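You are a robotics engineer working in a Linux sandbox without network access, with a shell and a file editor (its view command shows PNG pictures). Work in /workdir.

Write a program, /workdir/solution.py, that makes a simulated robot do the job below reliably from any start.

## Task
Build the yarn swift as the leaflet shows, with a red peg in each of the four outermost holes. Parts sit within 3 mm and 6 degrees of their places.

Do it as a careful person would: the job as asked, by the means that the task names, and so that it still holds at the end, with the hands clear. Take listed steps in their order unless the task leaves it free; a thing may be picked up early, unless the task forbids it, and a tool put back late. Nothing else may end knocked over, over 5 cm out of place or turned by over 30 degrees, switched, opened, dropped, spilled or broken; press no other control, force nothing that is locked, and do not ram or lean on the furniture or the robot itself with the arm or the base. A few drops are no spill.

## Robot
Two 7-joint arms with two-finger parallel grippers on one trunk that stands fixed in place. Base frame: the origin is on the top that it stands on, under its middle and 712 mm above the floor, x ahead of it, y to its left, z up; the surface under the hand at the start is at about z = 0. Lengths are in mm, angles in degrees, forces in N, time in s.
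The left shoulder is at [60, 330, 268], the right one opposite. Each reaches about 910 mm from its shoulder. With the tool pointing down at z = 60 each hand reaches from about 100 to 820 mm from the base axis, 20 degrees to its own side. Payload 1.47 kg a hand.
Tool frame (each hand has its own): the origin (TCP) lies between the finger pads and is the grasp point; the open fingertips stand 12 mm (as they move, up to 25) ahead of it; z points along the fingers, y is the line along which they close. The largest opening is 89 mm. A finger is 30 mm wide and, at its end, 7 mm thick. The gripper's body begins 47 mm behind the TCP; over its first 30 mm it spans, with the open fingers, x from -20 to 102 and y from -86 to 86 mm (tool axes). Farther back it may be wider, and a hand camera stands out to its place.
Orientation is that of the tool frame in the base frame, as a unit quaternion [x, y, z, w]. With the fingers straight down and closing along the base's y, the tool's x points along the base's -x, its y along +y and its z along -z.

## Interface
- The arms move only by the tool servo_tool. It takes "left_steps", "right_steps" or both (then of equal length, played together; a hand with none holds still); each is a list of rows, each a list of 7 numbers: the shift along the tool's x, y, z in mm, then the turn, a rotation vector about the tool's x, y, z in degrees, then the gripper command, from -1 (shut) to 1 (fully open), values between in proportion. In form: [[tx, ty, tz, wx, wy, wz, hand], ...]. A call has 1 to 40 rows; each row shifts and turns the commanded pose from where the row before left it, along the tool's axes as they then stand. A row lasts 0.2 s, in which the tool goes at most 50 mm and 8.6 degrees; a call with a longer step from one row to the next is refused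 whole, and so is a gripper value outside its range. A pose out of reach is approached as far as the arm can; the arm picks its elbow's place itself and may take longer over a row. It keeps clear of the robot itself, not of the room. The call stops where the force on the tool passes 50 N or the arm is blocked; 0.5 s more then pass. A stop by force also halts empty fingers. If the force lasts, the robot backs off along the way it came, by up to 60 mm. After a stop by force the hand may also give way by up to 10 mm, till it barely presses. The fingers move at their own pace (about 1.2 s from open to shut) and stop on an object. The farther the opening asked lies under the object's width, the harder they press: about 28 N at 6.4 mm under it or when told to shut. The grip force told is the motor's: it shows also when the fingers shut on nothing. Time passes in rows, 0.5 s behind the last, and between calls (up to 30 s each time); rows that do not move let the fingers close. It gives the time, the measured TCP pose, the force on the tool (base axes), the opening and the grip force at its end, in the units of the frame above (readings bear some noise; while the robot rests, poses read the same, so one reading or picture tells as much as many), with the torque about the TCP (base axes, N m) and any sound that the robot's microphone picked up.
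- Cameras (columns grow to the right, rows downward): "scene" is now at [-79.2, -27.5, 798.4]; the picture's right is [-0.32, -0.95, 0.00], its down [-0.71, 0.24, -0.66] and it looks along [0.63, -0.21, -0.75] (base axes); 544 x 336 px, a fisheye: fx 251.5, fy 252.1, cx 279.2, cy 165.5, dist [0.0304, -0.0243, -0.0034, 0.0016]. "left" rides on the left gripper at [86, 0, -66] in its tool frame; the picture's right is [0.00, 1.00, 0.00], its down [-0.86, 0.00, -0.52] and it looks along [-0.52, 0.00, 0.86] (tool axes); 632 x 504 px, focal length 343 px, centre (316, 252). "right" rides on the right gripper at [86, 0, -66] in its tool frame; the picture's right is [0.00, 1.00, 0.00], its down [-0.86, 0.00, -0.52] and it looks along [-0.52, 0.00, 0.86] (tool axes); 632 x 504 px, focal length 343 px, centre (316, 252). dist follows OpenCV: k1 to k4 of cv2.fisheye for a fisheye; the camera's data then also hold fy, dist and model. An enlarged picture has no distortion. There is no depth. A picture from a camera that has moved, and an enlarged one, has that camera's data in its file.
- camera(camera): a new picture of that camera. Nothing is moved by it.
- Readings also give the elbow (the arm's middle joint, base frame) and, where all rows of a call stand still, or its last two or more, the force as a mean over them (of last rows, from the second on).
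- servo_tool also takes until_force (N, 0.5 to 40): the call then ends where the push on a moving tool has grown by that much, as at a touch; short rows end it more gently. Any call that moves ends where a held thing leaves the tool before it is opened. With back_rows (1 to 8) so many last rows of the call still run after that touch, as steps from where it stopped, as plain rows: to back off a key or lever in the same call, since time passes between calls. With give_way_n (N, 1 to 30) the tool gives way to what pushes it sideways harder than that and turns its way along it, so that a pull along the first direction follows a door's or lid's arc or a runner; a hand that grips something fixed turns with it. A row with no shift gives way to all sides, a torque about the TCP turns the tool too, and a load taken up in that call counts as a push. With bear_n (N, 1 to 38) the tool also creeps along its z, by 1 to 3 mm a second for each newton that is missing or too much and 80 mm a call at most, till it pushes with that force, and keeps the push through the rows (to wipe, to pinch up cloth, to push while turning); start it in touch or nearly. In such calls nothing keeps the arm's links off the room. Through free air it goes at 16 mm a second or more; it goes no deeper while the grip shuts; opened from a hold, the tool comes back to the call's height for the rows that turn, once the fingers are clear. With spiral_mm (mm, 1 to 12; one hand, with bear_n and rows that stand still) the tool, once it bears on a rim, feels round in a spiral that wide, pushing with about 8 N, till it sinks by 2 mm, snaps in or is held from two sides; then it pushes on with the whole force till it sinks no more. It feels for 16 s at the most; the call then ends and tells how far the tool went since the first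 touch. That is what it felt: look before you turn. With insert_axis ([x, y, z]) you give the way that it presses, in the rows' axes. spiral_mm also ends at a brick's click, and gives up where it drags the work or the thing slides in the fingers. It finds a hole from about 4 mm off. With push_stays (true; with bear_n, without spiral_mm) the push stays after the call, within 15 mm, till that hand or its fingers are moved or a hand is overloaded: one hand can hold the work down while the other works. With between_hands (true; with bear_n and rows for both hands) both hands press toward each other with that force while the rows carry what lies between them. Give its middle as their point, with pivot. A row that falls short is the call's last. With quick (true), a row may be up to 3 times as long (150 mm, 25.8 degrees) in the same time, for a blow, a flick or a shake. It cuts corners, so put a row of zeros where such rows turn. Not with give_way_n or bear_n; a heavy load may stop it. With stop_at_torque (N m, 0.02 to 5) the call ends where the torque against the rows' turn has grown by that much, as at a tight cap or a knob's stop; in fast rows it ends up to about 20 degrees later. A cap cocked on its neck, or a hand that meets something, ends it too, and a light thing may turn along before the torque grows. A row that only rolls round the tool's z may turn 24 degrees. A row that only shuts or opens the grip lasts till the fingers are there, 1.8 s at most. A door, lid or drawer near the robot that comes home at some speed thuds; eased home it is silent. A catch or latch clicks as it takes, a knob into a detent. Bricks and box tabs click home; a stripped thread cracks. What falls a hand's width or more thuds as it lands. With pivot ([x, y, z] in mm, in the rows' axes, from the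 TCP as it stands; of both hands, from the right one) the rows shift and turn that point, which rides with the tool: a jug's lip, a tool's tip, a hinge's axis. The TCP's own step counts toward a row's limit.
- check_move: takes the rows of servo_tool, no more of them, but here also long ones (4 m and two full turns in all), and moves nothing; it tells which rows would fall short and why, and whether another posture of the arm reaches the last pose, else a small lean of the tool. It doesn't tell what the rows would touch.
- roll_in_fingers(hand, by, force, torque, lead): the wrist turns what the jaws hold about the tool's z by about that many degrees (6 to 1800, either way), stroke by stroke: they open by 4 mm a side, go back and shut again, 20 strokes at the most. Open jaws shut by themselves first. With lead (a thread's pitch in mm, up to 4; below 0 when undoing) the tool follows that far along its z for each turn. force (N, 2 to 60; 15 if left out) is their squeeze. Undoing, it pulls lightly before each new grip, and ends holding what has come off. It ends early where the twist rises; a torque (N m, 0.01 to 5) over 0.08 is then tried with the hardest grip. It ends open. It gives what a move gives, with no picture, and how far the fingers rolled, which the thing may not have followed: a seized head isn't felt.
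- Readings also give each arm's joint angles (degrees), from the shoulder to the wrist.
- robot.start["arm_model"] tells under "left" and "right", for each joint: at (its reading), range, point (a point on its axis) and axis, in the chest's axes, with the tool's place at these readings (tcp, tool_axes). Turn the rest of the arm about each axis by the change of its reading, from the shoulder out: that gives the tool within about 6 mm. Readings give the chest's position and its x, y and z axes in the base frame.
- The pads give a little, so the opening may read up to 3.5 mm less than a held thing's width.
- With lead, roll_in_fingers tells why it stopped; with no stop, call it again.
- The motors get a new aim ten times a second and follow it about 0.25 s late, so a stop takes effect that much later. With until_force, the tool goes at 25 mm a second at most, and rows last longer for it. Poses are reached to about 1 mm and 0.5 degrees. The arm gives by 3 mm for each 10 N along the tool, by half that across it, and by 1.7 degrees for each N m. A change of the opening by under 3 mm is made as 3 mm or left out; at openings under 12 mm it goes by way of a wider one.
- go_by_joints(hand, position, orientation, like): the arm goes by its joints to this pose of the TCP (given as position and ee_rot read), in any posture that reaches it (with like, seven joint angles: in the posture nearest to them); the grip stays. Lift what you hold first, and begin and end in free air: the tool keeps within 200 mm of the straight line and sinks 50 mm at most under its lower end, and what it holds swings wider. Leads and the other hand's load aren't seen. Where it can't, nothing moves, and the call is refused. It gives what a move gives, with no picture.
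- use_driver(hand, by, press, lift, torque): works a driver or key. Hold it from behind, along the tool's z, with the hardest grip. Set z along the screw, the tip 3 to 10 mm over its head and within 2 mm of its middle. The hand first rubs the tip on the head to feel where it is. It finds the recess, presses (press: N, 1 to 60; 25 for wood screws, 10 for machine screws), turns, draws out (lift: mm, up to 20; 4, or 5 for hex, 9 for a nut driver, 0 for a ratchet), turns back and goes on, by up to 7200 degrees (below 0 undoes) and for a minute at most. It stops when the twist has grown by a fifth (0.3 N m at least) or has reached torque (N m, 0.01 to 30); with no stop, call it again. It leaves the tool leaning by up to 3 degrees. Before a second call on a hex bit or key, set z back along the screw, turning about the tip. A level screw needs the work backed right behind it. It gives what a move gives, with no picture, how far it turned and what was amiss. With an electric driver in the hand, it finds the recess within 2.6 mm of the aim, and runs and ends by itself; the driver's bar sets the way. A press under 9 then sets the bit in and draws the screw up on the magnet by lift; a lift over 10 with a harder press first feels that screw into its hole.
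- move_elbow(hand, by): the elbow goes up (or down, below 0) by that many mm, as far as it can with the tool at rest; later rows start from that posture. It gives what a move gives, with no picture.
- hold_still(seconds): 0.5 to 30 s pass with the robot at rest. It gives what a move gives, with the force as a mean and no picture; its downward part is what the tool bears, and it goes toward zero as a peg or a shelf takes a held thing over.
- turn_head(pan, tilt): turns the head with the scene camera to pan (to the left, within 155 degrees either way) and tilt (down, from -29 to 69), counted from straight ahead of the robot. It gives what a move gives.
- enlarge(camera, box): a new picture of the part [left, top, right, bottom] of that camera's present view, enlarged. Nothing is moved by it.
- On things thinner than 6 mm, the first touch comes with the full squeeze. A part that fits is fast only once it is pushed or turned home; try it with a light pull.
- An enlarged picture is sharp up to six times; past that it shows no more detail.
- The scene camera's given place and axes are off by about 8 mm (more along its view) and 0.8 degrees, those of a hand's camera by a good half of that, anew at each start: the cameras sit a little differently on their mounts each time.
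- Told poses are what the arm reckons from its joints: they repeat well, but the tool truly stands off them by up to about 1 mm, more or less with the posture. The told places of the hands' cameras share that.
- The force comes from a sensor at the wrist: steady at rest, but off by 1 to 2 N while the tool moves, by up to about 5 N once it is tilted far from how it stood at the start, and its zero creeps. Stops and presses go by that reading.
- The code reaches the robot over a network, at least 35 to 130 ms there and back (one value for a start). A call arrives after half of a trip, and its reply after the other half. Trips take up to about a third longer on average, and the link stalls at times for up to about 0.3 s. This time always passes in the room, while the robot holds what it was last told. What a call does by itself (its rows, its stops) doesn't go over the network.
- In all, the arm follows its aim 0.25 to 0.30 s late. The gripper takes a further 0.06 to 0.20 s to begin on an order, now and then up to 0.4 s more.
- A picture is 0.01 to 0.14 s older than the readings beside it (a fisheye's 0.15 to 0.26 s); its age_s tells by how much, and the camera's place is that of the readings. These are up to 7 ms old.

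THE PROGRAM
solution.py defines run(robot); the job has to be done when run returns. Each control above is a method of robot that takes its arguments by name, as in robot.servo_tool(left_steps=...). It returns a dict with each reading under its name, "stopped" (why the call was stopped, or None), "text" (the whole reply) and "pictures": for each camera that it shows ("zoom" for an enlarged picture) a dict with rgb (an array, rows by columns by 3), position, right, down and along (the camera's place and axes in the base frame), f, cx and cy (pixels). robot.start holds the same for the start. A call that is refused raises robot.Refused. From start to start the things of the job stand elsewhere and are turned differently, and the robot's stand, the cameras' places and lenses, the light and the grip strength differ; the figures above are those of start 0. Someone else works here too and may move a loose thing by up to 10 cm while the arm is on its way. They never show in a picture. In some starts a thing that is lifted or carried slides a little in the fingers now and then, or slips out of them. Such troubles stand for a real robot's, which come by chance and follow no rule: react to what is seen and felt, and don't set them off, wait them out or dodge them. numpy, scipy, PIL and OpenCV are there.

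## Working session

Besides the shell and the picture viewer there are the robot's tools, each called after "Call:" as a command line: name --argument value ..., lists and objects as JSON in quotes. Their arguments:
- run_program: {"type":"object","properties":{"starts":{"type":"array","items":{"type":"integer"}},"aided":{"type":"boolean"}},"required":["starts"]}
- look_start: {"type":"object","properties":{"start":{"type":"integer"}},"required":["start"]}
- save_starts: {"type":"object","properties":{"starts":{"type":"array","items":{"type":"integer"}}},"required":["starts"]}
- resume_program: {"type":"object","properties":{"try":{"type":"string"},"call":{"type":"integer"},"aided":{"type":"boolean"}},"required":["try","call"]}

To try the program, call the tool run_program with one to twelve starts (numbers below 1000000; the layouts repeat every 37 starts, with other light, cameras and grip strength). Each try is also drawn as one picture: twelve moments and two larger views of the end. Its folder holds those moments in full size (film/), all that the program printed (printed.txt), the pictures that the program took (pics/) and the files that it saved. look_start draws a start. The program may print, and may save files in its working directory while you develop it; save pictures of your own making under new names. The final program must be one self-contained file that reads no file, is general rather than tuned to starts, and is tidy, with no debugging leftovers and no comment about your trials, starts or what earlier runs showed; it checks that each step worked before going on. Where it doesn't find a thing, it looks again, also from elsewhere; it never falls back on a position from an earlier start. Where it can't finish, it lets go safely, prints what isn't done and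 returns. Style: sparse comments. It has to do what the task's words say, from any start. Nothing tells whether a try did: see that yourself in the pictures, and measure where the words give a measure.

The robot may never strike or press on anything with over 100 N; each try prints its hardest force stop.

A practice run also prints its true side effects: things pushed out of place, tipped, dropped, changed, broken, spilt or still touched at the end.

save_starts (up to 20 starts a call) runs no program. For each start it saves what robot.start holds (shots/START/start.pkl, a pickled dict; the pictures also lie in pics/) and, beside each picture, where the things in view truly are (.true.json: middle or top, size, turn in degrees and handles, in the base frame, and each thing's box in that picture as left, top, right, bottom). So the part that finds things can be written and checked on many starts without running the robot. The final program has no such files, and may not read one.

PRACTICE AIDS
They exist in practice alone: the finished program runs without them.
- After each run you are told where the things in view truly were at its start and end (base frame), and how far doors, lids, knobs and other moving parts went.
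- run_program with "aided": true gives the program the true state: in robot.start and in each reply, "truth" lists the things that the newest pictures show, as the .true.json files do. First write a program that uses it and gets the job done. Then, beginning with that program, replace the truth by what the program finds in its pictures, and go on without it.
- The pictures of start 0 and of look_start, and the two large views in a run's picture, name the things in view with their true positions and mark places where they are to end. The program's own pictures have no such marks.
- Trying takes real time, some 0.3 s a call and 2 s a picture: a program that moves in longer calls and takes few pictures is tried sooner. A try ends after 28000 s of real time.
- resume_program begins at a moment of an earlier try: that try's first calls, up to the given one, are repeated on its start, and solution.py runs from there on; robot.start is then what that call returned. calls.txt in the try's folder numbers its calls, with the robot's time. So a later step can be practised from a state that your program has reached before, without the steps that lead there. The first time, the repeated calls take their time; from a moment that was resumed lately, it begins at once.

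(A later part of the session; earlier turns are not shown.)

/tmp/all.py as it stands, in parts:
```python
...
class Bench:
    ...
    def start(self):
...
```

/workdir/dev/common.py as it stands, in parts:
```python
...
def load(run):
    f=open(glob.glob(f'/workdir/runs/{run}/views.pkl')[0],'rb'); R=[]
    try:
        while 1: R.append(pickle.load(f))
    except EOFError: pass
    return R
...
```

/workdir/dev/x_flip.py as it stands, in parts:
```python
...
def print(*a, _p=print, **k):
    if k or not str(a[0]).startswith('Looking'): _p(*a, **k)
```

```bash
cd /workdir && cat src/g_handle.py
```

```text
# ---------------------------------------------------------------- handling

HOVER = 30
RESTING = 1.3  # a gap under a peg's shoulder that can't be told from none
FINGER_ROOM = ((24, 8), (12, 6), (12, 3), (7, 1.5))  # spare opening and margin, the best first

Plan = namedtuple("Plan", "grip width spare way_out seat")


def is_upright(pose):
    return abs(pose[2, 2]) > 0.7


def grips(shape, pose):
    """Ways to hold a shape as it lies: cost, tool pose and the width between the fingers."""
    axes, leans, rolls = pose[:3, :3], (0, 15, 30, -15, -30), (0,)

    def pinch(origin, along, yaw, pitch, width, depth):
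        corner = np.clip(pitch / 3, -15, 15)
        rise = (15 - abs(corner)) * abs(np.sin(np.radians(pitch)))
        return (origin @ tool_pose((along, 0, rise - depth), yaw, pitch)
                @ shift(-corner, 0, -finger_reach(width)))

    if shape.is_round and abs(axes[2, 2]) > 0.5:
        origin = pose @ turn(x=0 if axes[2, 2] > 0 else 180)
        width = 2 * shape.half[0]
        for yaw, pitch in itertools.product(range(0, 360, 15), leans):
            if shape is COLLAR:
                yield abs(pitch) / 8, pinch(origin, 0, yaw, pitch, width, 7), width
            else:
                yield abs(pitch) / 8, origin @ tool_pose((0, 0, 33), yaw, pitch), width
        if abs(axes[2, 2]) > 0.9:
            return
    if shape.is_round:
        along, across = axes[:, 2], unit(np.cross(UP, axes[:, 2]))
        width, height = 2 * shape.half[0], shape.half[0]
        spots = (0,) if shape is COLLAR else (26, *range(-40, 47, 12))
        leans, gaps, rolls = leans + (45, -45), (1.5, height - 2.5), (0, 15, -15)
    else:
        k = 1 if abs(axes[2, 1]) < abs(axes[2, 2]) else 2
        along, across = axes[:, 0], axes[:, k] * np.sign(np.cross(axes[:, 0], axes[:, k])[2])
        width, height = 2 * shape.half[k], shape.half[3 - k]
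        spots = [side * (shape.half[1] + d) for d in range(23, int(0.7 * shape.half[0]), 15)
                 for side in (-1, 1)]
        gaps = (2.5, 6, height)
    origin = frame(np.column_stack([along, across, np.cross(along, across)]), pose[:3, 3])
    for spot, yaw, pitch, gap in itertools.product(spots, (0, 180), leans, gaps):
        if shape is PEG:
            width = 2 * np.interp(spot + np.arange(-15, 16), *shape.profile.T[::-1]).max()
        depth = min(height - gaps[0], height - gap + abs(pitch) / 12)
        for roll in rolls if gap == gaps[-1] else (0,):
            yield (abs(pitch) / 6 + abs(roll) / 4 + abs(abs(spot) - abs(spots[0])) / 8 + gap / 2,
                   pinch(origin @ turn(x=roll), spot, yaw, pitch, width, depth), width)


def alike(shape):
    """The turns after which a shape looks the same."""
    flips = (0, 180) if shape is COLLAR else (0,)
    return [turn(z=spin) @ turn(x=flip)
            for spin in range(0, 360, 15 if shape.is_round else 180) for flip in flips]


class Handler(Bench):
    """Takes parts and puts them into seats."""

    def load(self, part, grip, width, sag=15):
        """The hand and the part in it, also where it would be after sliding down."""
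        body = apply(inv(grip), part.shape.body)
        return np.vstack([hand_points(width), body, body[::3] + sag * Z])

    def puts(self, grip, seats):
        """For a grip: cost and seat of each way round in which the part can be put down."""
        for rank, seat in enumerate(seats):
            pose = seat.pose
            for symmetry in alike(seat.shape):
                put = pose @ symmetry @ grip
                if angle(put[:3, 2], -UP) < 33 and abs(put[2, 1]) < 0.15:
                    cost = rank / 2 + self.arm.strain(put) + 20 * abs(put[2, 1])
                    if np.isfinite(cost):
                        yield cost, seat.turned(symmetry)

    def has_room(self, part, seat, grip, width, margin=5.0):
        way, hand = column(seat.pose @ grip, seat.depth + HOVER), hand_points(width + 7 + margin)
        return (is_clear(way, hand, self.things(part) + self.ground + seat.beside, 0.5)
                and is_clear(way, hand, self.fixtures + self.keep_out, margin))

    def way_out(self, part, pick, width):
        """Shifts that free a part: upward, and aside first if anything is over it."""
        body, load = part.shape.body, self.load(part, inv(part.pose) @ pick, width, 0)
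        things, fixed = self.things(part), self.fixtures + self.keep_out
        rise = 25 + next((z for z in range(5, 120, 5)
                          if is_clear([lifted(part.pose, z)], body, things + self.ground, 2)), 5)
        if self.is_mounted(part):
            out = shift(*part.pose[:3, 2] * part.pose[2, 2] * 15)
            return [out, lifted(out, rise - 15)]
        up = column(lifted(pick, 10), 150)
        if is_clear(up, load, fixed, 5) and is_clear(up, load, things, -1.5):
            return [shift(z=rise)]
        for margin, distance, slope, direction in itertools.product(
                (1, -2), (15, 30, 60, 100), (0, 0.6), range(0, 360, 30)):
            aside = apply(turn(z=direction), (1, 0, slope)) * distance
            slide = [shift(*aside * t + 4 * UP) @ pick for t in np.linspace(0.3, 1, 6)]
            if (is_clear(slide, load, things + fixed, margin)
                    and is_clear(column(lifted(slide[-1], 10), 150), load, things + fixed, 5)
                    and np.isfinite(self.arm.strain(slide[-1]))):
                return [shift(z=4), shift(*aside + 4 * UP), shift(*aside + rise * UP)]
        return None

    def jitter(self):
        """A chance cost that keeps a choice which fails from being made over and over."""
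        return 3 * max(0, self.setbacks - 1) * RANDOM.random()

    def picks(self, part, pose):
        """Cost, tool pose, width and spare opening of each grip that has room if a part lies so."""
        solids = self.obstacles(part) + self.helping
        for cost, pick, width in grips(part.shape, pose):
            cost += self.arm.strain(pick) + self.jitter()
            if np.isfinite(cost) and is_clear([pick], hand_points(width), self.ground + solids, 0):
                way_in = [backed(pick, distance) for distance in range(0, 81, 16)]
                for cramp, (spare, margin) in enumerate(FINGER_ROOM):
                    hand = hand_points(width + spare)
                    if (is_clear([pick], hand, self.ground, 0)
                            and is_clear(way_in, hand, solids, margin)):
                        yield cost + 1.5 * cramp, pick, width, spare
                        break

    def plan(self, part, seats):
        """A grip and a seat such that the arm can take the part and put it there."""
        arm, picks, options = self.arm, list(self.picks(part, part.pose)), []
        for n, (cost, pick, _, _) in enumerate(picks):
            grip, spin = inv(part.pose) @ pick, arm.to_polar(pick)[3]
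            for put_cost, seat in self.puts(grip, seats):
                spinning = abs(arm.to_polar(seat.pose @ grip)[3] - spin) / 150
                options.append((cost + put_cost + spinning, n, seat))
        failures = np.zeros(len(picks))
        for _, n, seat in sorted(options, key=lambda option: option[0]):
            _, pick, width, spare = picks[n]
            grip = inv(part.pose) @ pick
            if failures[n] >= 4 or not self.has_room(part, seat, grip, width):
                continue
            way_out = self.way_out(part, pick, width)
            approach = way_out and next(self.free_routes(backed(pick, 80), width + spare), None)
            carry = approach and next(self.routes(
                way_out[-1] @ pick, lifted(seat.pose @ grip, seat.depth + HOVER),
                self.load(part, grip, width), self.obstacles(part)), None)
            if carry and arm.can_follow(approach, [pick], carry, [seat.pose @ grip]):
                note('plan', part.name, '%.1f' % picks[n][0], failures.sum(), spare, way_out[-1][:3, 3], arm.to_polar(pick), arm.to_polar(seat.pose @ grip), 'z %.0f' % carry[0][2, 3])  #D
                return Plan(grip, width, spare, way_out, seat)
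            failures[n] += 1 if approach and arm.can_follow(approach, [pick]) else 4
            if np.count_nonzero(failures) > 30:
                break
        note('no plan', part.name, len(picks), len(options), failures.sum())  #D
        return None

    def take(self, part, plan):
        arm, views = self.arm, []
        arm.set_fingers(plan.width + plan.spare)
        if not self.go(backed(part.pose @ plan.grip, 80)):
            raise Trouble(f"there is no way to the {part.name}")
        doubtful = not part.shape.is_round or part.shape is SPINDLE and not is_upright(part.pose)
        for distance in (40, 0):
            views.append(arm.look())
            views.append(arm.zoom(views[-1], part.centre, 55))
            if not (self.locate(part, [part.pose], views)
                    and support([(views[-2], part.shape, part.pose, self.hiding(part))]) > 0.5
                    or self.helping):
                self.forget(part)
                raise Trouble(f"the {part.name} isn't where it was seen")
            pick, top = part.pose @ plan.grip, part.pose[:, 2]
            if doubtful and not distance and not self.helping:
                self.locate(part, [part.pose, part.pose @ turn(x=180)], views[1::2])
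                if top @ part.pose[:, 2] < 0:
                    raise Trouble(f"the {part.name} lies the other way up")
            arm.move([backed(pick, distance + 38), backed(pick, distance)], stride=5, touch=6)
            if arm.pose[2, 3] > pick[2, 3] + distance + 3:
                raise Trouble(f"the fingers met something above the {part.name}")
        arm.shut(plan.width)
        note('shut', arm.opening, plan.width, moved(part.pose @ plan.grip, arm.pose))  #D
        self.held, self.width, self.in_hand = part, arm.opening, inv(arm.pose) @ part.pose
        self.in_hand[1, 3] = 0
        self.dismiss_helper()
        way_out = [step @ arm.pose for step in plan.way_out]
        if any(hole.is_near(part, 30, 20, 42) for hole in self.holes):
            arm.move(way_out[:1], stride=1)
        arm.move(way_out, stride=10)
        self.close_look(None, apply(arm.pose, self.in_hand[:3, 3]))

    def is_holding(self):
        return self.held is not None and self.arm.opening > self.width - 8

    def measure_held(self, views):
        """Sees how the part sits in the fingers, in which it may have slid or swung."""
        part, tool = self.held, self.arm.pose
        if not self.is_holding():
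            raise Trouble(f"the {part.name} slipped out of the fingers")
        pads = tool @ shift(z=finger_reach(self.width) - 10)
        play = 1.5 if part.shape.is_round else 0.4
        sigma = (3, 0.5, 3, play, 4, play)
        part.pose = tool @ self.in_hand
        slid = [shift(z=-drop) @ pads @ turn(y=swing) @ inv(pads) @ part.pose
                for drop in (0, 7, 14, 21, 28, -7) for swing in range(-28, 29, 7)]
        unmoved = support([(view, part.shape, part.pose, self.hiding(part)) for view in views])
        least = max(ENOUGH, unmoved - 0.02)
        share = self.locate(part, [part.pose], views, sigma, pads, least) or unmoved
        if share < SURE and not (self.locate(part, slid + [part.pose], views, sigma, pads, least)
                                 or share > ENOUGH):
            raise Trouble(f"the {part.name} can't be made out in the fingers")
        self.in_hand = inv(tool) @ part.pose

    def measure_swift(self, base, views):
        """Measures the feet, then the arms, which turn and rock; tells whether the base is seen."""
        built = self.built_parts()
        stages = [(built[:2], built, (1, 1, 0.5, 0, 0, 0.1 if built[4:] else 0.3)),
                  (built[4:], built[4:], (1.5, 1.5, 0.3, 1, 1, 1.5))]
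        for bar in sorted(built[4:6], key=lambda bar: bar is base) if built[5:] else ():
            pegs = [peg for peg in built[6:] if abs(apply(inv(bar.pose), peg.centre)[1]) < 30]
            stages.append(([bar] + pegs, [bar] + pegs, (0.5, 0.5, 0.3, 0.5, 2, 1)))
        for group, movers, sigma in stages:
            if group:
                items = [(part.shape, part.pose, self.hiding(part)) for part in group]
                share, motion = fit(items, views, level(group[0].pose), sigma)
                note('swift', group[0].name, len(group), '%.2f' % share, moved(group[0].pose, motion @ group[0].pose), truth(group[0], motion @ group[0].pose))  #D
                for part in movers if share > ENOUGH else ():
                    part.pose = motion @ part.pose
        return share > FAINT

    def close_look(self, base, point):
        """Measures the held part and its base in the same pictures; tells if the base was seen."""
        view = self.arm.look()
        views = [view, self.arm.zoom(view, point, 55)]
        self.measure_held(views)
        return base is None or self.measure_swift(base, views)

    def carry(self, seat):
        part, grip = self.held, inv(self.in_hand)
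        return self.travel(self.routes(self.arm.pose, lifted(seat.pose @ grip, seat.depth + HOVER),
                                       self.load(part, grip, self.width), self.obstacles(part)),
                           [seat.pose @ grip], 30)

    def align(self, seat):
        """Brings the held part to just above the mouth of its seat."""
        part, arm = self.held, self.arm
        bottom = -Z * part.shape.half[2]
        for attempt in range(9):
            if not self.close_look(seat.base, apply(seat.pose, bottom) + UP * (seat.depth + 15)):
                raise Trouble("the swift isn't as it was seen")
            goal = lifted(seat.pose, seat.depth + 4)
            if seat.base and part.shape in (COLLAR, PLAIN_ARM, TEAL_ARM):
                goal[:2, 3] = apply(self.spindle.pose, Z * SPINDLE.half[2])[:2]
            error = apply(goal, bottom) - apply(part.pose, bottom)
            askew = norm(untwist(goal @ inv(part.pose))[3:])
            note('align', error, '%.1f' % askew)  #D
            if norm(error[:2]) < 0.5 + 0.1 * attempt and abs(error[2]) < 1.5 and askew < 1.2:
                return
            if not self.has_room(part, seat, inv(self.in_hand), self.width, 0):
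                raise Trouble(f"the {part.name} sits too far askew in the fingers")
            target = goal @ inv(self.in_hand)
            if arm.move([lifted(target, max(6, -error[2])), target], stride=4, touch=8):
                arm.move([lifted(arm.pose, 15)], stride=8)
        raise Trouble(f"the {part.name} can't be lined up")

    def shoulder_gap(self, seat):
        """How far a peg has still to go into its hole; infinite unless it is straight in it."""
        peg = self.held
        if not self.close_look(seat.base, seat.pose[:3, 3] - 20 * UP):
            return np.inf
        eye, mouth = apply(inv(peg.pose), [(self.arm.pose @ CAMERA_MOUNT)[:3, 3], apply(
            seat.base.pose @ seat.offset, PEG_SHOULDER * Z)])
        # A second measure of the mouth: where the line of sight to it meets the peg's axis.
        sight = mouth - eye
        met = eye - sight * (eye[:2] @ sight[:2]) / (sight[:2] @ sight[:2])
        gap = PEG_SHOULDER - (met[2] + mouth[2]) / 2
        note('gap %.1f (%.1f) z %.1f miss %.1f off %.1f' % (gap, PEG_SHOULDER - met[2], peg.centre[2], norm(met[:2]), norm(mouth[:2])), truth(peg, peg.pose))  #D
        is_in = norm(met[:2]) < 1.4 and norm(mouth[:2]) < 2.5 and gap < seat.depth - 2
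        return gap if is_in and angle(peg.pose[:3, 2], UP) < 2.2 else np.inf

    def drop_to(self, height):
        """How far the held part's middle is above a height."""
        return (self.arm.pose @ self.in_hand)[2, 3] - height

    def zigzag(self, seat, start, end):
        """Takes the held peg from one height to another, swaying so that its arm doesn't cling."""
        drops = self.drop_to(np.linspace(start, end, max(5, int(abs(end - start) / 0.3))))
        widths = np.minimum(1.6, 0.35 * np.arange(len(drops))[::-1])
        self.arm.move([shift(*seat.base.pose[:3, 0] * width * (-1) ** n - drop * UP) @ self.arm.pose
                       for n, (width, drop) in enumerate(zip(widths, drops))], 1.5, touch=5)

    def gap_at(self, seat, height):
        for tolerance in (0.3, 0.5, 0.6, 0.7):
            if abs(self.drop_to(height)) > tolerance:
                self.arm.move([lifted(self.arm.pose, -0.85 * self.drop_to(height))], 1.5, touch=5)
        return self.shoulder_gap(seat)

    def settle(self, seat):
        """Lowers an entered peg in stages; tells whether its shoulder came to rest on the arm."""
        rest, before = self.true_place(seat)[2, 3] - 0.35, -np.inf
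        for rock in (TEAL_ROCK, 0, -TEAL_ROCK) if seat.base.shape is TEAL_ARM else (0, -0.8):
            gap = self.gap_at(seat, rest + rock)
            if RESTING < gap < np.inf and not rock:
                self.zigzag(seat, rest + 0.5, rest)
                gap = self.gap_at(seat, rest)
            if gap == np.inf:
                break
            now = self.held.centre[2] - gap
            if before - now > 1.4:  # the arm gave way, and may want to come back up
                if self.gap_at(seat, before + 0.5) < RESTING + 0.3:
                    return True
                gap = self.gap_at(seat, rest + rock)
            if gap < RESTING - rock / 4:
                return True
            before = now
        return False

    def lower_peg(self, seat):
        """Works a peg into its hole until its shoulder just rests, or else out again.

        The arms tip at the least push, and if they rock they throw the pegs out.
        """
        mouth = seat.pose[2, 3] + seat.depth
        self.zigzag(seat, mouth + 2, mouth - 6)
        if self.shoulder_gap(seat) < np.inf:
            self.straighten(seat)
            if self.settle(seat):
                return True
        self.zigzag(seat, self.held.centre[2], mouth + 1)
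        return False

    def lower(self, seat):
        """Lowers the held part until it rests; tells whether it went into its seat."""
        part, arm = self.held, self.arm
        if seat.base and part.shape is PEG:
            return self.lower_peg(seat)
        end = shift(*self.true_place(seat)[:3, 3] - 1.5 * UP - part.centre) @ arm.pose
        touched = arm.move([end], stride=2, touch=5)
        for way in (X, -X, Y, -Y, 2 * X, -2 * X, 2 * Y, -2 * Y):
            left = arm.pose[2, 3] - end[2, 3]
            if not touched or left < 3.5 or not seat.depth:
                break
            aside = shift(*seat.pose[:3, :3] @ way * 0.8) @ end
            touched = arm.move([lifted(aside, left), lifted(aside, left - 3), end], 2, touch=7)
        self.close_look(seat.base, seat.pose[:3, 3] - UP * part.shape.half[2] / 2)
        note('lowered', touched, arm.pose[:3, 3] - end[:3, 3], untwist(inv(seat.pose) @ part.pose))  #D
        return seat.is_near(part, 4, 5)

    def true_place(self, seat):
        """A seat's pose if the spindle stands straight and the arms lie as in the leaflet."""
        if seat.base is None:
            return seat.pose
        hub = lifted(level(self.foot.pose), JIG[2, 3] - self.foot.centre[2])
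        yaw = 45 * round(heading((inv(hub) @ seat.base.pose)[:, 0]) / 45)
        return hub @ shift(z=ARM_HEIGHT * (seat.base is not self.foot)) @ turn(z=yaw) @ seat.offset

    def straighten(self, seat):
        """Draws the entered part, and with it the spindle and the arms, over its true place."""
        part, arm, hub = self.held, self.arm, self.foot.centre
        is_last = self.loose_parts() == [part]
        slack = 6 if part.shape is PEG and not is_last else 1
        for _ in range(3):
            place, rotor = self.true_place(seat), self.built_parts()[4:]
            error = (place[:3, 3] - part.centre) * (1, 1, 0)
            swing = 0 if part.shape.is_round else heading((place @ inv(level(part.pose)))[:, 0])
            path = [shift(*error) @ swung(part.centre, swing) @ arm.pose]
            for bar in rotor[:2] if is_last else ():
                lag = wrap(heading(bar.pose[:, 0]) - heading(self.stack[3].pose[:, 0]), 90)
                note('lag', bar.name, '%.2f' % lag)  #D
                if bar is not seat.base and abs(lag) > 0.5:
                    path.insert(0, swung(hub, -np.sign(lag) * LAP_PLAY) @ path[0])
            note('straighten', error, '%.2f' % swing)  #D
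            if norm(error) < slack and abs(swing) < 0.3 and len(path) == 1 or not is_clear(
                    path, hand_points(self.width + 12), self.fixtures + self.keep_out, 1):
                return
            arm.move(path, stride=1.5, touch=4)
            if norm(error) > 4 and part.shape is PEG:
                swing = heading(place[:3, 3] - hub) - heading(part.centre - hub)
            for other in rotor if abs(swing) > LAP_PLAY else ():
                other.pose = swung(hub, swing) @ other.pose
            self.close_look(seat.base, place[:3, 3])

    def release(self):
        part, self.held = self.held, None
        self.arm.set_fingers(self.arm.opening + 12)
        self.arm.move([lifted(self.arm.pose, 60)], stride=15)
        return part

    def insert(self, seat):
        """Puts the part that hovers over its seat into it, and sees that it stays there."""
        part, arm = self.held, self.arm
        for _ in range(3):
            self.align(seat)
            above = lifted(arm.pose, 5)
            if self.lower(seat):
                break
            arm.move([above], stride=2)
        else:
            raise Trouble(f"the {part.name} doesn't go in")
        if seat.base and part.shape not in (CROSS_FOOT, PEG):
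            self.straighten(seat)
        self.release()
        view = arm.look()
        views = [view, arm.zoom(view, part.centre, 60)]
        if seat.base:
            self.measure_swift(seat.base, views)
        if not self.locate(part, [seat.pose], views):
            part.pose = None
            raise Trouble(f"the {part.name} isn't where it was put")
        if seat.base and part.shape in (COLLAR, PLAIN_ARM):
            self.track(self.spindle, views)

    def fetch(self, part, plan):
        self.take(part, plan)
        if not self.carry(plan.seat):
            raise Trouble(f"there is no way for the {part.name}")

    def transfer(self, part, seats):
        """Moves a part into one of the seats; tells whether there was a way to try."""
        plan = self.plan(part, seats)
        if plan:
            self.fetch(part, plan)
            self.insert(plan.seat)
            self.arm.raise_elbow()
        return plan is not None

    def drags(self, part):
        """Paths on which a corner of the shut fingers draws a part to where it has more grips."""
        shape, solids = part.shape, self.obstacles(part) + self.ground
        body, slides = apply(part.pose, shape.body), []
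        for way, distance in itertools.product(range(0, 360, 15), (30, 70, 140)):
            slide = [shift(*apply(turn(z=way), X) * d) for d in range(0, distance + 1, 10)]
            if is_clear(slide[1:], body, solids, -3):
                count = len(list(itertools.islice(self.picks(part, slide[-1] @ part.pose), 30)))
                if count > 1:
                    slides.append((distance / 30 - count / 6 + self.jitter(), slide))
        for _, slide in sorted(slides, key=lambda option: option[0]):
            for pitch, spot, yaw in itertools.product((30, -30), (0, 0.5, -0.5), range(0, 360, 20)):
                top = apply(part.pose, shape.axis * shape.half * spot)
                top[2] = body[norm((body - top)[:, :2]) < 12, 2].max()
                press = tool_pose(top, yaw, pitch) @ shift(-pitch / 2, 0, -finger_reach(0))
                path = column(press, 80)[::-1] + [step @ press for step in slide]
                path += column(path[-1], 80)
                if (max(map(self.arm.strain, (press, path[-1]))) < 8
                        and is_clear(path, hand_points(0), solids, 1.5)):
                    yield path

    def drag(self, part):
        """Draws a part out of a corner; tells whether there was a way to try."""
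        arm = self.arm
        for path in itertools.islice(self.drags(part), 0, 40, 4):
            arm.set_fingers(0)
            if self.travel(self.free_routes(path[0], 0), path, 45):
                note('drag', part.name, arm.to_polar(path[0]), moved(path[0], path[-1]))  #D
                if arm.move([lifted(path[0], -50), lifted(path[0], -86)], stride=3, touch=4):
                    pressing = lifted(arm.pose, -1.5)
                    arm.move([pressing, path[-1] @ inv(path[0]) @ pressing], stride=4, touch=14)
                arm.move([lifted(arm.pose, 80)], stride=15)
                self.take_stock(self.survey())
                return True
        return False

    def station(self, roll=0, radius=555, height=230, lean=90):
        """Where the other hand holds a part: level, and pointing along the mat."""
        azimuth = -65 * np.sign(self.idle.base[1])
        return self.idle.from_polar((azimuth, radius, height, 0, 0, -lean)) @ turn(z=roll)

    def helper_path(self):
        midway = self.station(0, 400, 300, 45)
        return (self.idle.sweep(self.parked, midway)[::2]
                + self.idle.sweep(midway, self.station(0, 510))[::2])

    def dismiss_helper(self):
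        if self.helping:
            helper, self.helping = self.idle, []
            helper.set_fingers(50)
            helper.move([helper.pose @ shift(z=-45)], stride=15)
            helper.move(self.helper_path()[::-1])

    def hand_over(self, seat, before, after):
        """Gives the hovering part to the other hand, which then rolls it over."""
        part, arm, helper = self.held, self.arm, self.idle
        self.close_look(None, seat.pose[:3, 3] + HOVER * UP)
        if not self.has_room(part, seat, inv(self.in_hand), self.width, 0):
            raise Trouble(f"the {part.name} sits too far askew in the fingers")
        arm.move([seat.pose @ inv(self.in_hand)], stride=10)
        self.helping = hand_solids(self.station(after), 25)
        helper.set_fingers(50)
        helper.move(self.helper_path() + [self.station(before, 510)])
        helper.move([self.station(before)], stride=5, touch=10)
        helper.shut(2 * part.shape.half.min())
        self.release()
        arm.move([lifted(arm.pose, 70)])
        helper.move([self.station(0), self.station(after)])
        part.pose = self.station(after) @ inv(self.station(before)) @ seat.pose

    def turn_over(self, part):
        """Leaves a part right way up in the other hand; tells whether there was a way to try."""
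        is_pin = part.shape in (PEG, SPINDLE)
        upright = level(self.station() @ turn(y=-90)) @ (
            shift(12, 0, 28) if is_pin else shift(part.shape.half[0] - 10))
        for before, after in itertools.permutations((0, 90, -90), 2):
            if part.shape is not COLLAR and is_pin == (after == 0):
                offered = self.station(before) @ inv(self.station(after)) @ upright
                plan = self.plan(part, [Seat(part.shape, None, offered, 0,
                                             hand_solids(self.station(before), 50))])
                if plan:
                    self.fetch(part, plan)
                    self.hand_over(plan.seat, before, after)
                    return True
        return False
```

```bash
cd /workdir && cat src/h_job.py src/z_run.py && cat dev/joints.py && cat dev/recorder.py && ls runs | tail -40
```

```text
# ---------------------------------------------------------------- the job

class Job(Handler):
    def open_seats(self):
        """The seats that are to be filled next. The teal arm gets both its pegs first."""
        done, pegs = self.steps_done(), self.stands[0].pose[:3, 3]
        holes = [hole for hole in self.holes if not self.is_filled(hole)]
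        return self.stack[done:done + 1] or sorted(
            (hole for hole in holes if hole.base is holes[-1].base),
            key=lambda hole: -norm(hole.pose[:3, 3] - pegs))

    def room_for(self, seat):
        """The space that has to be free for a seat; for a bar, down to the mat."""
        pose = seat.pose if seat.base is self.foot or self.steps_done() > 3 else (
            self.stack[3].pose @ seat.offset)
        l, w, h = seat.shape.half
        return box((-l, l), (-w, w), (-h + 8 if seat.shape.is_round else -60, 100)).moved(pose)

    def free_stands(self, part):
        return [stand for stand in self.stands if stand.shape is part.shape
                and not any(stand.is_near(other) for other in self.parts if other is not self.held)]

    def free_spots(self, part):
        """Seats where a part can lie out of the way with the same side up, the best first."""
        shape, up = part.shape, part.pose[2, :3]
        if shape in (PEG, SPINDLE) and is_upright(part.pose):
            return self.free_stands(part)
        if shape.is_round:
            rest = turn(y=0 if is_upright(part.pose) else 90)
        else:
            rest = turn(x=90 * round(heading(up[::-1]) / 90))
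        body = apply(rest, shape.body)
        places = np.array([shift(x, y) @ turn(z=yaw) for x in range(-110, 111, 22)
                           for y in range(-520, 521, 26) for yaw in range(0, 360, 30)])
        points = apply(places, body[::len(body) // 50 | 1])
        over_mat = (np.abs(points[..., :2]) < (150, 390)).all(-1).mean(1)
        places[:, 2, 3] = MAT_TOP * (over_mat > 0) - body[:, 2].min()
        poses = self.board @ places @ rest
        points = apply(poses, shape.body[::len(body) // 50 | 1])
        taken = self.obstacles(part) + [self.room_for(seat) for seat in self.stack]
        room = np.min([solid.distance(points).min(1) for solid in taken], 0)
        reach = norm(poses[:, :3, 3] - self.arm.base)
        scores = (np.minimum(room, 70 if shape.is_round else 45)
                  - norm(poses[:, :3, 3] - part.centre) / 25
                  - np.maximum(0, np.maximum(240 - reach, reach - 600)) / 2)
        scores[(room < 10) | (over_mat > 0) & (over_mat < 0.8)] = -np.inf
        spots = []
        while len(spots) < 16 and np.isfinite(scores.max()):
            best = scores.argmax()
            spots.append(Seat(shape, None, poses[best]))
            scores[norm(points - points[best]).max(1) < 50] = -np.inf
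        return spots

    def set_aside(self, part):
        note('set aside', part.name)  #D
        return self.transfer(part, self.free_spots(part))

    def clear_round(self, solids, margin, but):
        """Sets aside a loose part that lies within the margin of the solids, if there is one."""
        return any(self.set_aside(other) for other in self.loose_parts()
                   if other is not but and other.pose is not None
                   and not self.is_mounted(other)
                   and not is_clear([other.pose], other.shape.body, solids, margin))

    def hunt(self, part):
        """Looks for a part from other sides, and beyond the ends of the board."""
        for x, spin, span in ((115, None, 600), (-10, 75, 450), (-10, -75, 450), (115, None, 250)):
            self.take_stock(self.survey(x, spin, span))
            if part.pose is not None:
                return True
        return False

    def fill(self, seats):
        """Does one thing toward filling one of the seats; tells whether there was any to do."""
        def urgency(part):
            return (part.pose is None, not any(seat.is_near(part) for seat in seats),
                    any(stand.is_near(part) for stand in self.stands))

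        wanted = [part for part in self.loose_parts() if part.shape is seats[0].shape]
        for part in sorted(wanted, key=urgency):
            note('=====', part.name)  #D
            if part.pose is None:
                return self.hunt(part)
            room = [self.room_for(seats[0])]
            if (self.clear_round(room, 4, part)
                    or self.transfer(part, seats)
                    or self.turn_over(part) and (self.transfer(part, seats) or self.set_aside(part))
                    or self.clear_round(part.solids, 40, part)
                    or self.clear_round(room, 30, part)
                    or self.set_aside(part)
                    or self.drag(part)):
                return True
            if not self.doubt(part.shape, part.pose):
                self.forget(part)
                return True
        return False

    def set_down(self):
        """Puts the held part back in a stand or on a free spot."""
        self.close_look(None, apply(self.arm.pose, self.in_hand[:3, 3]))
        part, grip = self.held, inv(self.in_hand)
        for _, seat in sorted(self.puts(grip, self.free_spots(part)), key=lambda put: put[0])[:60]:
            if self.has_room(part, seat, grip, self.width) and self.carry(seat):
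                return self.insert(seat)

    def free_hand(self):
        """Lets go of whatever is held, gently, and takes the hand up."""
        arm = self.arm
        with suppress(Trouble):
            self.dismiss_helper()
        with suppress(Trouble):
            if self.is_holding():
                self.set_down()
        with suppress(Trouble):
            if self.is_holding():
                arm.move([lifted(arm.pose, 25 - arm.pose[2, 3])], stride=4, touch=3)
        self.held = None
        if arm.grip_command == -1:
            arm.set_fingers(arm.opening + 12)
        for _ in range(2):
            with suppress(Trouble):
                arm.move([lifted(arm.pose, max(0, 220 - arm.pose[2, 3]))], stride=20)
                arm.raise_elbow()
                return

    def look_again(self):
        for x in (115, 80, 20):
            self.free_hand()
            with suppress(Trouble):
                return self.take_stock(self.survey(x))
        raise Trouble("the board can't be looked over")

    def build(self):
        """Works until a fresh look shows all seats filled, or nothing more can be tried."""
        fresh, record = True, 0
        while self.setbacks < 10:
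            seats = self.open_seats()
            if len(self.built_parts()) > record:
                record, self.setbacks = len(self.built_parts()), 0
            else:
                self.setbacks += 1
            try:
                if seats and self.fill(seats):
                    fresh = False
                    continue
                if fresh:
                    return
            except Trouble as trouble:
                print(f"Looking again: {trouble}")
                note('TROUBLE', trouble)  #D
            self.look_again()
            fresh = True
        raise Trouble("too many attempts have failed")

    def undone(self):
        return [part.name for part in self.loose_parts()] if self.parts else ["all parts"]


def run(robot):
    job = Job(robot)
    try:
        job.start()
        job.build()
        missing = job.undone()
    except (Trouble, robot.Refused) as trouble:
        print(f"Stopped: {trouble}")
        if job.parts:
            job.free_hand()
        missing = job.undone() + ["the last check"]
    print(f"Not done: {', '.join(missing)}." if missing else "The yarn swift is built.")
exec(open('/workdir/dev/common.py').read())
for run in sys.argv[1:]:
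    R=load(run); Q=np.array([r['readings'][r['arm']+'_joint angles'] for r in R]); E=np.array([r['readings'][r['arm']+'_elbow'] for r in R])
    print(run[9:],'yb %d'%round(R[-1]['board'][1,3],-1),'J3 max %d frac>90 %.2f last %d'%(abs(Q[:,2]).max(),(abs(Q[:,2])>90).mean(),Q[-1,2]),'J1 %d J2 %d'%(abs(Q[:,0]).max(),abs(Q[:,1]).max()),'elbow minx %d minz %d'%(E[:,0].min(),E[:,2].min()),'first',Q[0,:3].round())


# ================================================================ development only
import pickle, time, traceback
np.set_printoptions(precision=1, suppress=True, linewidth=200)
_LOG = open('log.txt', 'w')
_REC = open('views.pkl', 'wb')
_S = dict(truth={}, n=0, job=None, calls=0, t=0)
_NAMES = {'cross foot': 'swift cross foot', 'collar': 'swift collar', 'plain arm': 'plain swift arm', 'teal arm': 'teal swift arm',
          'peg': 'swift peg', 'spindle': 'swift spindle', 'bottom foot': 'swift bottom foot'}
def note(*a):
    print('[%d %.0f]' % (_S['calls'], _S['t']), *a, file=_LOG, flush=True)
def moved(a, b):
    return np.r_[b[:3, 3] - a[:3, 3], untwist(b @ inv(a))[3:]]
def truth(part, pose):
    c = [t for t in _S['truth'] or [] if t['name'] == _NAMES[part.name]]
    if not c or pose is None: return ''
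    t = min(c, key=lambda t: norm(pose[:3, 3] - t['centre']))
    return 'T %s %s/%s e%s' % (t['centre'], t['yaw'], t['tilt'], np.round(pose[:3, 3] - t['centre'], 1))
class _Robot:
    def __init__(s, r): s._r = r; s.start = r.start; s.Refused = r.Refused
    def __getattr__(s, name):
        f = getattr(s._r, name)
        def call(**kw):
            _S['calls'] += 1
            r = f(**kw)
            _S['t'] = r.get('t', _S['t'])
            if name == 'camera': _S['truth'] = r.get('truth')
            if name == 'check_move':
                if 'fall short' in r['text']: note('   .check', r['text'][:150])
            elif r.get('stopped') or r.get('heard') or 'out of reach' in r['text'] and name != 'move_elbow':
                h = _S['job'].arm.name if _S['job'].arm else 'right'
                note('   .%s' % name, r.get('stopped'), r.get('heard', ''), 'OUT OF REACH' * ('out of reach' in r['text']), r.get(h + '_position'), r.get(h + '_contact_force'), r.get(h + '_opening'))
            return r
        return call
_view = Arm.view
def _rec_view(self, picture):
    v = _view(self, picture); v.id = _S['n']; _S['n'] += 1
    j = _S['job']
    pickle.dump(dict(id=v.id, png=cv2.imencode('.png', v.rgb, [cv2.IMWRITE_PNG_COMPRESSION, 1])[1], pic={k: x for k, x in picture.items() if k != 'rgb'},
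                     tool=self.pose, opening=self.opening, mount=self.mount_error.copy(), truth=_S['truth'], tint=getattr(j, 'tint', None), board=j.board,
                     parts=[(p.name, p.pose) for p in j.parts], held=j.parts.index(j.held) if j.held else None, in_hand=getattr(j, 'in_hand', None), arm=self.name,
                     readings={k: x for k, x in self.readings.items() if k not in ('pictures', 'truth', 'text')}), _REC)
    _REC.flush()
    return v
Arm.view = _rec_view
_init = Job.__init__
def _job_init(self, robot):
    _init(self, robot); _S['job'] = self
Job.__init__ = _job_init
_run = run
def run(robot):
    t0, c0 = time.time(), time.process_time()
    try:
        _run(_Robot(robot))
    except Exception:
        note('CRASH', traceback.format_exc()); print('CRASH', traceback.format_exc()[-200:])
    note('real %.0f cpu %.0f pictures %d' % (time.time() - t0, time.process_time() - c0, _S['n']))
035_start34
035_start35
035_start36
036_start38
036_start42
036_start47
036_start51
036_start59
036_start67
037_start37
037_start39
037_start40
037_start41
037_start43
037_start44
037_start45
037_start46
037_start48
037_start49
037_start50
037_start59
038_start39
038_start45
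038_start47
038_start49
039_start45
039_start47
039_start49
040_start52
040_start53
040_start54
040_start55
040_start56
040_start57
040_start58
040_start60
040_start61
040_start62
040_start63
040_start64
```

```bash
cd /workdir && timeout 500 python dev/joints.py $(ls runs | grep -E '^(035|037|040)_') && cat dev/common.py
```

```text
18 yb -300 J3 max 74 frac>90 0.00 last -46 J1 51 J2 57 elbow minx -129 minz 469 first [-51.  -6.   5.]
19 yb -350 J3 max 63 frac>90 0.00 last -51 J1 56 J2 59 elbow minx -165 minz 459 first [-56.   1.   6.]
20 yb -300 J3 max 81 frac>90 0.00 last -32 J1 61 J2 67 elbow minx -150 minz 427 first [-42.  -9.  -1.]
25 yb -350 J3 max 67 frac>90 0.00 last -34 J1 55 J2 61 elbow minx -175 minz 449 first [-56.   2.   7.]
30 yb -150 J3 max 169 frac>90 0.96 last 148 J1 174 J2 111 elbow minx -227 minz 168 first [-42. -25.  12.]
32 yb -350 J3 max 63 frac>90 0.00 last -43 J1 58 J2 60 elbow minx -170 minz 453 first [-55.  -3.   5.]
33 yb -350 J3 max 69 frac>90 0.00 last -45 J1 54 J2 60 elbow minx -169 minz 452 first [-54.  -0.   7.]
34 yb -350 J3 max 67 frac>90 0.00 last -35 J1 54 J2 56 elbow minx -141 minz 470 first [-54.  -2.   6.]
35 yb -350 J3 max 68 frac>90 0.00 last -49 J1 56 J2 61 elbow minx -169 minz 453 first [-56.   1.   8.]
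36 yb -350 J3 max 68 frac>90 0.00 last -51 J1 64 J2 58 elbow minx -152 minz 465 first [-47.  -1.   0.]
37 yb -400 J3 max 64 frac>90 0.00 last -32 J1 65 J2 60 elbow minx -166 minz 445 first [-57.   7.   9.]
39 yb -350 J3 max 65 frac>90 0.00 last -38 J1 62 J2 62 elbow minx -177 minz 446 first [-55.   1.   6.]
40 yb -350 J3 max 67 frac>90 0.00 last -45 J1 54 J2 60 elbow minx -169 minz 456 first [-52.  -3.   4.]
41 yb -350 J3 max 64 frac>90 0.00 last -45 J1 56 J2 58 elbow minx -164 minz 461 first [-55.  -2.   5.]
43 yb -350 J3 max 67 frac>90 0.00 last -40 J1 62 J2 62 elbow minx -178 minz 444 first [-48.   1.   1.]
44 yb -350 J3 max 68 frac>90 0.00 last -44 J1 55 J2 58 elbow minx -155 minz 463 first [-54.  -1.   6.]
45 yb -300 J3 max 85 frac>90 0.00 last -42 J1 59 J2 58 elbow minx -134 minz 466 first [-50.  -7.   7.]
46 yb -350 J3 max 66 frac>90 0.00 last -48 J1 56 J2 67 elbow minx -192 minz 420 first [-56.   2.   8.]
48 yb -250 J3 max 163 frac>90 0.98 last 148 J1 175 J2 105 elbow minx -226 minz 200 first [-42. -13.   3.]
49 yb -150 J3 max 157 frac>90 0.94 last 147 J1 159 J2 93 elbow minx -181 minz 254 first [-28. -21.   5.]
50 yb -350 J3 max 67 frac>90 0.00 last -43 J1 56 J2 61 elbow minx -169 minz 452 first [-56.   2.   8.]
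59 yb -250 J3 max 156 frac>90 0.91 last 148 J1 172 J2 90 elbow minx -224 minz 272 first [-50. -13.  10.]
52 yb -250 J3 max 95 frac>90 0.01 last 28 J1 62 J2 55 elbow minx -130 minz 473 first [-49. -14.   8.]
53 yb -350 J3 max 69 frac>90 0.00 last -53 J1 57 J2 60 elbow minx -170 minz 452 first [-55.  -1.   7.]
54 yb -250 J3 max 95 frac>90 0.01 last 22 J1 60 J2 54 elbow minx -143 minz 481 first [-48. -15.   8.]
55 yb -300 J3 max 81 frac>90 0.00 last -38 J1 63 J2 60 elbow minx -170 minz 453 first [-50.  -7.   6.]
56 yb -350 J3 max 119 frac>90 0.03 last -44 J1 69 J2 62 elbow minx -179 minz 446 first [-48.  -1.   0.]
57 yb -300 J3 max 85 frac>90 0.00 last -36 J1 56 J2 58 elbow minx -153 minz 461 first [-50.  -7.   7.]
58 yb -150 J3 max 175 frac>90 0.99 last 146 J1 174 J2 112 elbow minx -226 minz 166 first [-42. -24.  12.]
60 yb -350 J3 max 65 frac>90 0.00 last -55 J1 55 J2 63 elbow minx -182 minz 440 first [-55.  -1.   6.]
61 yb -350 J3 max 122 frac>90 0.03 last -39 J1 86 J2 59 elbow minx -162 minz 459 first [-48.  -1.  -1.]
62 yb -350 J3 max 70 frac>90 0.00 last -46 J1 64 J2 61 elbow minx -173 minz 450 first [-47.  -1.   1.]
63 yb -250 J3 max 172 frac>90 0.97 last 149 J1 168 J2 81 elbow minx -199 minz 340 first [-43. -13.   4.]
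64 yb -150 J3 max 160 frac>90 0.54 last 19 J1 174 J2 109 elbow minx -226 minz 179 first [-33. -21.   7.]
import glob,pickle,sys,time,os
src=''.join(open(f).read() for f in sorted(glob.glob('/workdir/src/[a-y]_*.py')))
open('/tmp/all.py','w').write(src)
exec(compile(src,'/tmp/all.py','exec'))
def note(*a): print(*a)
np.set_printoptions(precision=2,suppress=True,linewidth=170)
def overlay(view,items,scale=2,crop=None):
    im=cv2.resize(view.rgb,None,fx=scale,fy=scale,interpolation=cv2.INTER_CUBIC)
    for it in items:
        shape,pose=it[:2]; others=it[2] if len(it)>2 else ()
        _,px,_,_=view.outline(shape,pose,others)
        for u in px:
            cv2.circle(im,tuple(int(round(v*16)) for v in ((u+.5)*scale-.5)),14,(255,0,255),-1,cv2.LINE_AA,4)
    if crop is not None: im=im[int(crop[1]*scale):int(crop[3]*scale),int(crop[0]*scale):int(crop[2]*scale)]
    return im
def save(ims,name='/workdir/pics/a.png',cols=2):
    h=max(i.shape[0] for i in ims);w=max(i.shape[1] for i in ims)
    M=np.zeros((h*((len(ims)+cols-1)//cols),w*cols,3),'u1')
    for k,i in enumerate(ims): M[k//cols*h:k//cols*h+i.shape[0],k%cols*w:k%cols*w+i.shape[1]]=i
    cv2.imwrite(name,M[...,::-1])
SHAPES={'cross foot':CROSS_FOOT,'collar':COLLAR,'plain arm':PLAIN_ARM,'teal arm':TEAL_ARM,'peg':PEG,'spindle':SPINDLE,'bottom foot':BOTTOM_FOOT}
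def moved(a, b): return np.r_[b[:3, 3] - a[:3, 3], untwist(b @ inv(a))[3:]]
def truth(*a): return ''
def load(run):
    f=open(glob.glob(f'/workdir/runs/{run}/views.pkl')[0],'rb'); R=[]
    try:
        while 1: R.append(pickle.load(f))
    except EOFError: pass
    return R
def mkview(r,mount=None):
    v=View(dict(r['pic'],rgb=cv2.imdecode(r['png'],1)),r['mount'] if mount is None else mount,r['tool'][:3,3],r['opening']); v.id=r['id']; return v
class FakeRobot:
    start=pickle.load(open('/workdir/shots/1/start.pkl','rb'))
    class Refused(Exception): pass
    def check_move(s,**k): return dict(text='every row is in reach')
def mkjob(r):
    rob=FakeRobot(); j=Job(rob); rd=dict(r['readings']); j.arm=Arm(rob,r['arm'],rd); j.idle=Arm(rob,'left' if r['arm']=='right' else 'right',rd)
    j.arm.mount_error[:]=r['mount']; j.board=r['board']; j.tint=r['tint']; j.furnish()
    if hasattr(j,'list_parts'): j.list_parts()
    else: j.parts=[Part(n,SHAPES[n]) for n,_ in r['parts']]
    for p,(n,P) in zip(j.parts,r['parts']): p.pose=P
    if r['held'] is not None: j.held=j.parts[r['held']]; j.in_hand=r['in_hand']
    return j
import collections
def why(j,f):
    """run f and tally which solid blocked which caller"""
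    global is_clear
    old=is_clear; C=collections.Counter(); od=Solid.distance; last=[0]
    def dist(s,p): last[0]=s; return od(s,p)
    def spy(*a):
        ok=old(*a)
        if not ok:
            fr=sys._getframe(1); s=last[0]
            C[(fr.f_code.co_name,fr.f_lineno,str(s.pose[:3,3].round()),str(s.half.round()))]+=1
        return ok
    is_clear=spy; Solid.distance=dist; t=time.time(); r=f(); is_clear=old; Solid.distance=od
    for k,n in C.most_common(int(os.environ.get("N",6))): print('   ',n,*k)
    print('    %.1fs'%(time.time()-t),flush=True); return r
```

```bash
cd /workdir && cat > dev/j2.py <<'E'
exec(open('/workdir/dev/common.py').read())
n=int(sys.argv[1])
for run in sys.argv[2:]:
    print(run); last=None; k=0
    for r in load(run):
        q=np.array(r['readings'][r['arm']+'_joint angles'])
        if last is None or abs(q-last).max()>3:
            print('  ',r['id'],r['tool'][:3,3].round(),q.round(),np.round(r['readings'][r['arm']+'_elbow'])); k+=1
        last=q
        if k>=n: break
E
timeout 300 python dev/j2.py 10 040_start58 037_start48 040_start52 040_start53; python - <<'E'
import pickle
s=pickle.load(open('/workdir/shots/1/start.pkl','rb'))
print(s['arm_model']['right'])
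E
```

```text
040_start58
   0 [ 382. -490.  330.] [-42. -24.  12. 123.   5.  81. -31.] [  14. -275.  557.]
   1 [ 382. -270.  331.] [-30. -35.  30. 127.  16.  85.  -7.] [ -41. -242.  534.]
   2 [381. -50. 330.] [-31. -24.  59. 110.  21.  83.  23.] [   1. -243.  547.]
   3 [383. 170. 330.] [-86. -38. 117.  65.  34.  95.  40.] [  94. -128.  484.]
   4 [311. -88. 202.] [-67.  46. 122. 140. -39.  73. -76.] [ 175. -488.  493.]
   5 [ 312. -149.  199.] [-139.   30.  175.  150.   -2.   60.    2.] [ -15. -400.  548.]
   6 [ 312. -208.  200.] [-127.   41.  156.  154.  -17.   66.  126.] [ -17. -468.  520.]
   7 [378. 138. 112.] [-100.  -30.  151.  100.   19.   57.   19.] [ 118. -152.  499.]
   9 [379. 139.  73.] [-99. -35. 150. 100.  23.  54.  17.] [ 118. -132.  483.]
   13 [ 240. -150.   87.] [-110.   33.  149.  170.  -25.   42.   63.] [  44. -455.  538.]
037_start48
   0 [ 382. -585.  330.] [-42. -13.   3. 114.   1.  79. -39.] [  49. -316.  565.]
   1 [ 382. -365.  331.] [-32. -32.  19. 128.  10.  83. -17.] [ -29. -256.  542.]
   2 [ 381. -145.  330.] [-24. -30.  41. 120.  19.  84.  11.] [ -30. -253.  541.]
   3 [382.  75. 329.] [ -9.  20.  73.  90. -19.  84.  65.] [ 179. -298.  539.]
   4 [ 313. -190.  201.] [-70.  82. 125. 147. -56. 101. -56.] [ 198. -583.  341.]
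   5 [ 311. -250.  200.] [-144.   43.  164.  156.  -12.   66.   11.] [ -63. -438.  517.]
   6 [ 310. -310.  199.] [-142.   51.  151.  158.  -23.   71.  132.] [ -83. -472.  487.]
   7 [346.  31. 116.] [-92. -20. 136. 115.  25.  65.  17.] [ 102. -194.  530.]
   9 [346.  33.  75.] [-93. -26. 138. 116.  30.  61.  14.] [ 104. -170.  515.]
   13 [ 244. -251.   90.] [-127.   36.  142.  167.  -19.   59.   35.] [   1. -461.  529.]
040_start52
   0 [ 377. -586.  330.] [-49. -14.   8. 115.   2.  79. -41.] [  53. -310.  565.]
   1 [ 377. -365.  329.] [-39. -35.  24. 129.  13.  84. -20.] [ -26. -232.  535.]
   2 [ 376. -145.  331.] [-33. -36.  46. 120.  25.  87.   6.] [ -40. -221.  526.]
   3 [376.  75. 331.] [-62. -27.  96.  91.  27.  87.  33.] [  42. -185.  527.]
   4 [ 303. -192.  200.] [   5.  -41.   22.  154.   16.   65. -124.] [ -96. -323.  522.]
   5 [ 304. -251.  199.] [ 10. -44.   7. 158.   5.  66.  -5.] [-103. -353.  516.]
   6 [ 304. -312.  200.] [-24. -51.  24. 158.  20.  71.  91.] [-112. -229.  489.]
   7 [ 380. -363.  200.] [  2. -28.  -8. 148.  -4.  60. -41.] [ -30. -341.  552.]
   9 [ 380. -364.  199.] [-14. -28.   8. 148.   4.  60.  41.] [ -27. -301.  551.]
   11 [ 380. -362.  200.] [  3. -28.  -8. 148.  -4.  60. -41.] [ -31. -342.  551.]
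040_start53
   0 [ 382. -680.  331.] [-55.  -1.   7. 101.   0.  80. -47.] [  94. -366.  562.]
   1 [ 381. -460.  329.] [-50. -28.  22. 125.  10.  82. -33.] [  13. -242.  549.]
   2 [ 382. -240.  330.] [-39. -39.  38. 126.  23.  87.  -9.] [ -39. -209.  521.]
   3 [383. -20. 331.] [-46. -32.  70. 105.  30.  87.  20.] [  -2. -197.  527.]
   4 [ 305. -292.  200.] [  -6.  -47.   13.  159.   10.   68. -120.] [-117. -301.  505.]
   5 [ 304. -352.  200.] [-20. -48.  13. 159.  10.  68. -10.] [-108. -256.  502.]
   6 [ 304. -412.  200.] [-56. -51.  32. 156.  26.  72.  86.] [ -29. -149.  487.]
   7 [362.  28. 112.] [ -2.  15.  54. 126. -18.  46. -27.] [ 167. -292.  543.]
   9 [364.  27.  73.] [  1.  21.  49. 127. -24.  41. -22.] [ 195. -287.  530.]
   13 [ 329. -349.   87.] [-31. -29.  32. 167.  23.  41. -21.] [ -13. -253.  546.]
{'at': [-86.41, -14.89, -1.9, 111.74, -0.65, 83.09, 91.57], 'range': [[-175.0, 175.0], [-116.0, 118.0], [-175.0, 175.0], [-3.0, 181.0], [-175.0, 175.0], [-95.0, 178.0], [-175.0, 175.0]], 'point': [[60.0, -330.0, 0.0], [60.0, -330.0, 0.0], [55.3, -254.9, 283.2], [56.7, -305.6, 296.7], [67.1, -654.8, 332.7], [67.1, -654.8, 332.7], [69.2, -730.8, 235.8]], 'axis': [[0.0, 0.0, 1.0], [0.998, 0.0626, 0.0], [-0.0161, 0.2564, 0.9664], [0.9995, 0.0305, 0.0085], [0.0313, -0.9923, -0.1195], [0.9995, 0.0318, -0.0027], [-0.0026, -0.0009, -1.0]], 'slides': [False, False, False, False, False, False, False], 'tcp': [68.8, -730.9, 86.0], 'tool_axes': [[-1.0, -0.0044, 0.0026], [-0.0044, 1.0, -0.0009], [-0.0026, -0.0009, -1.0]]}
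```

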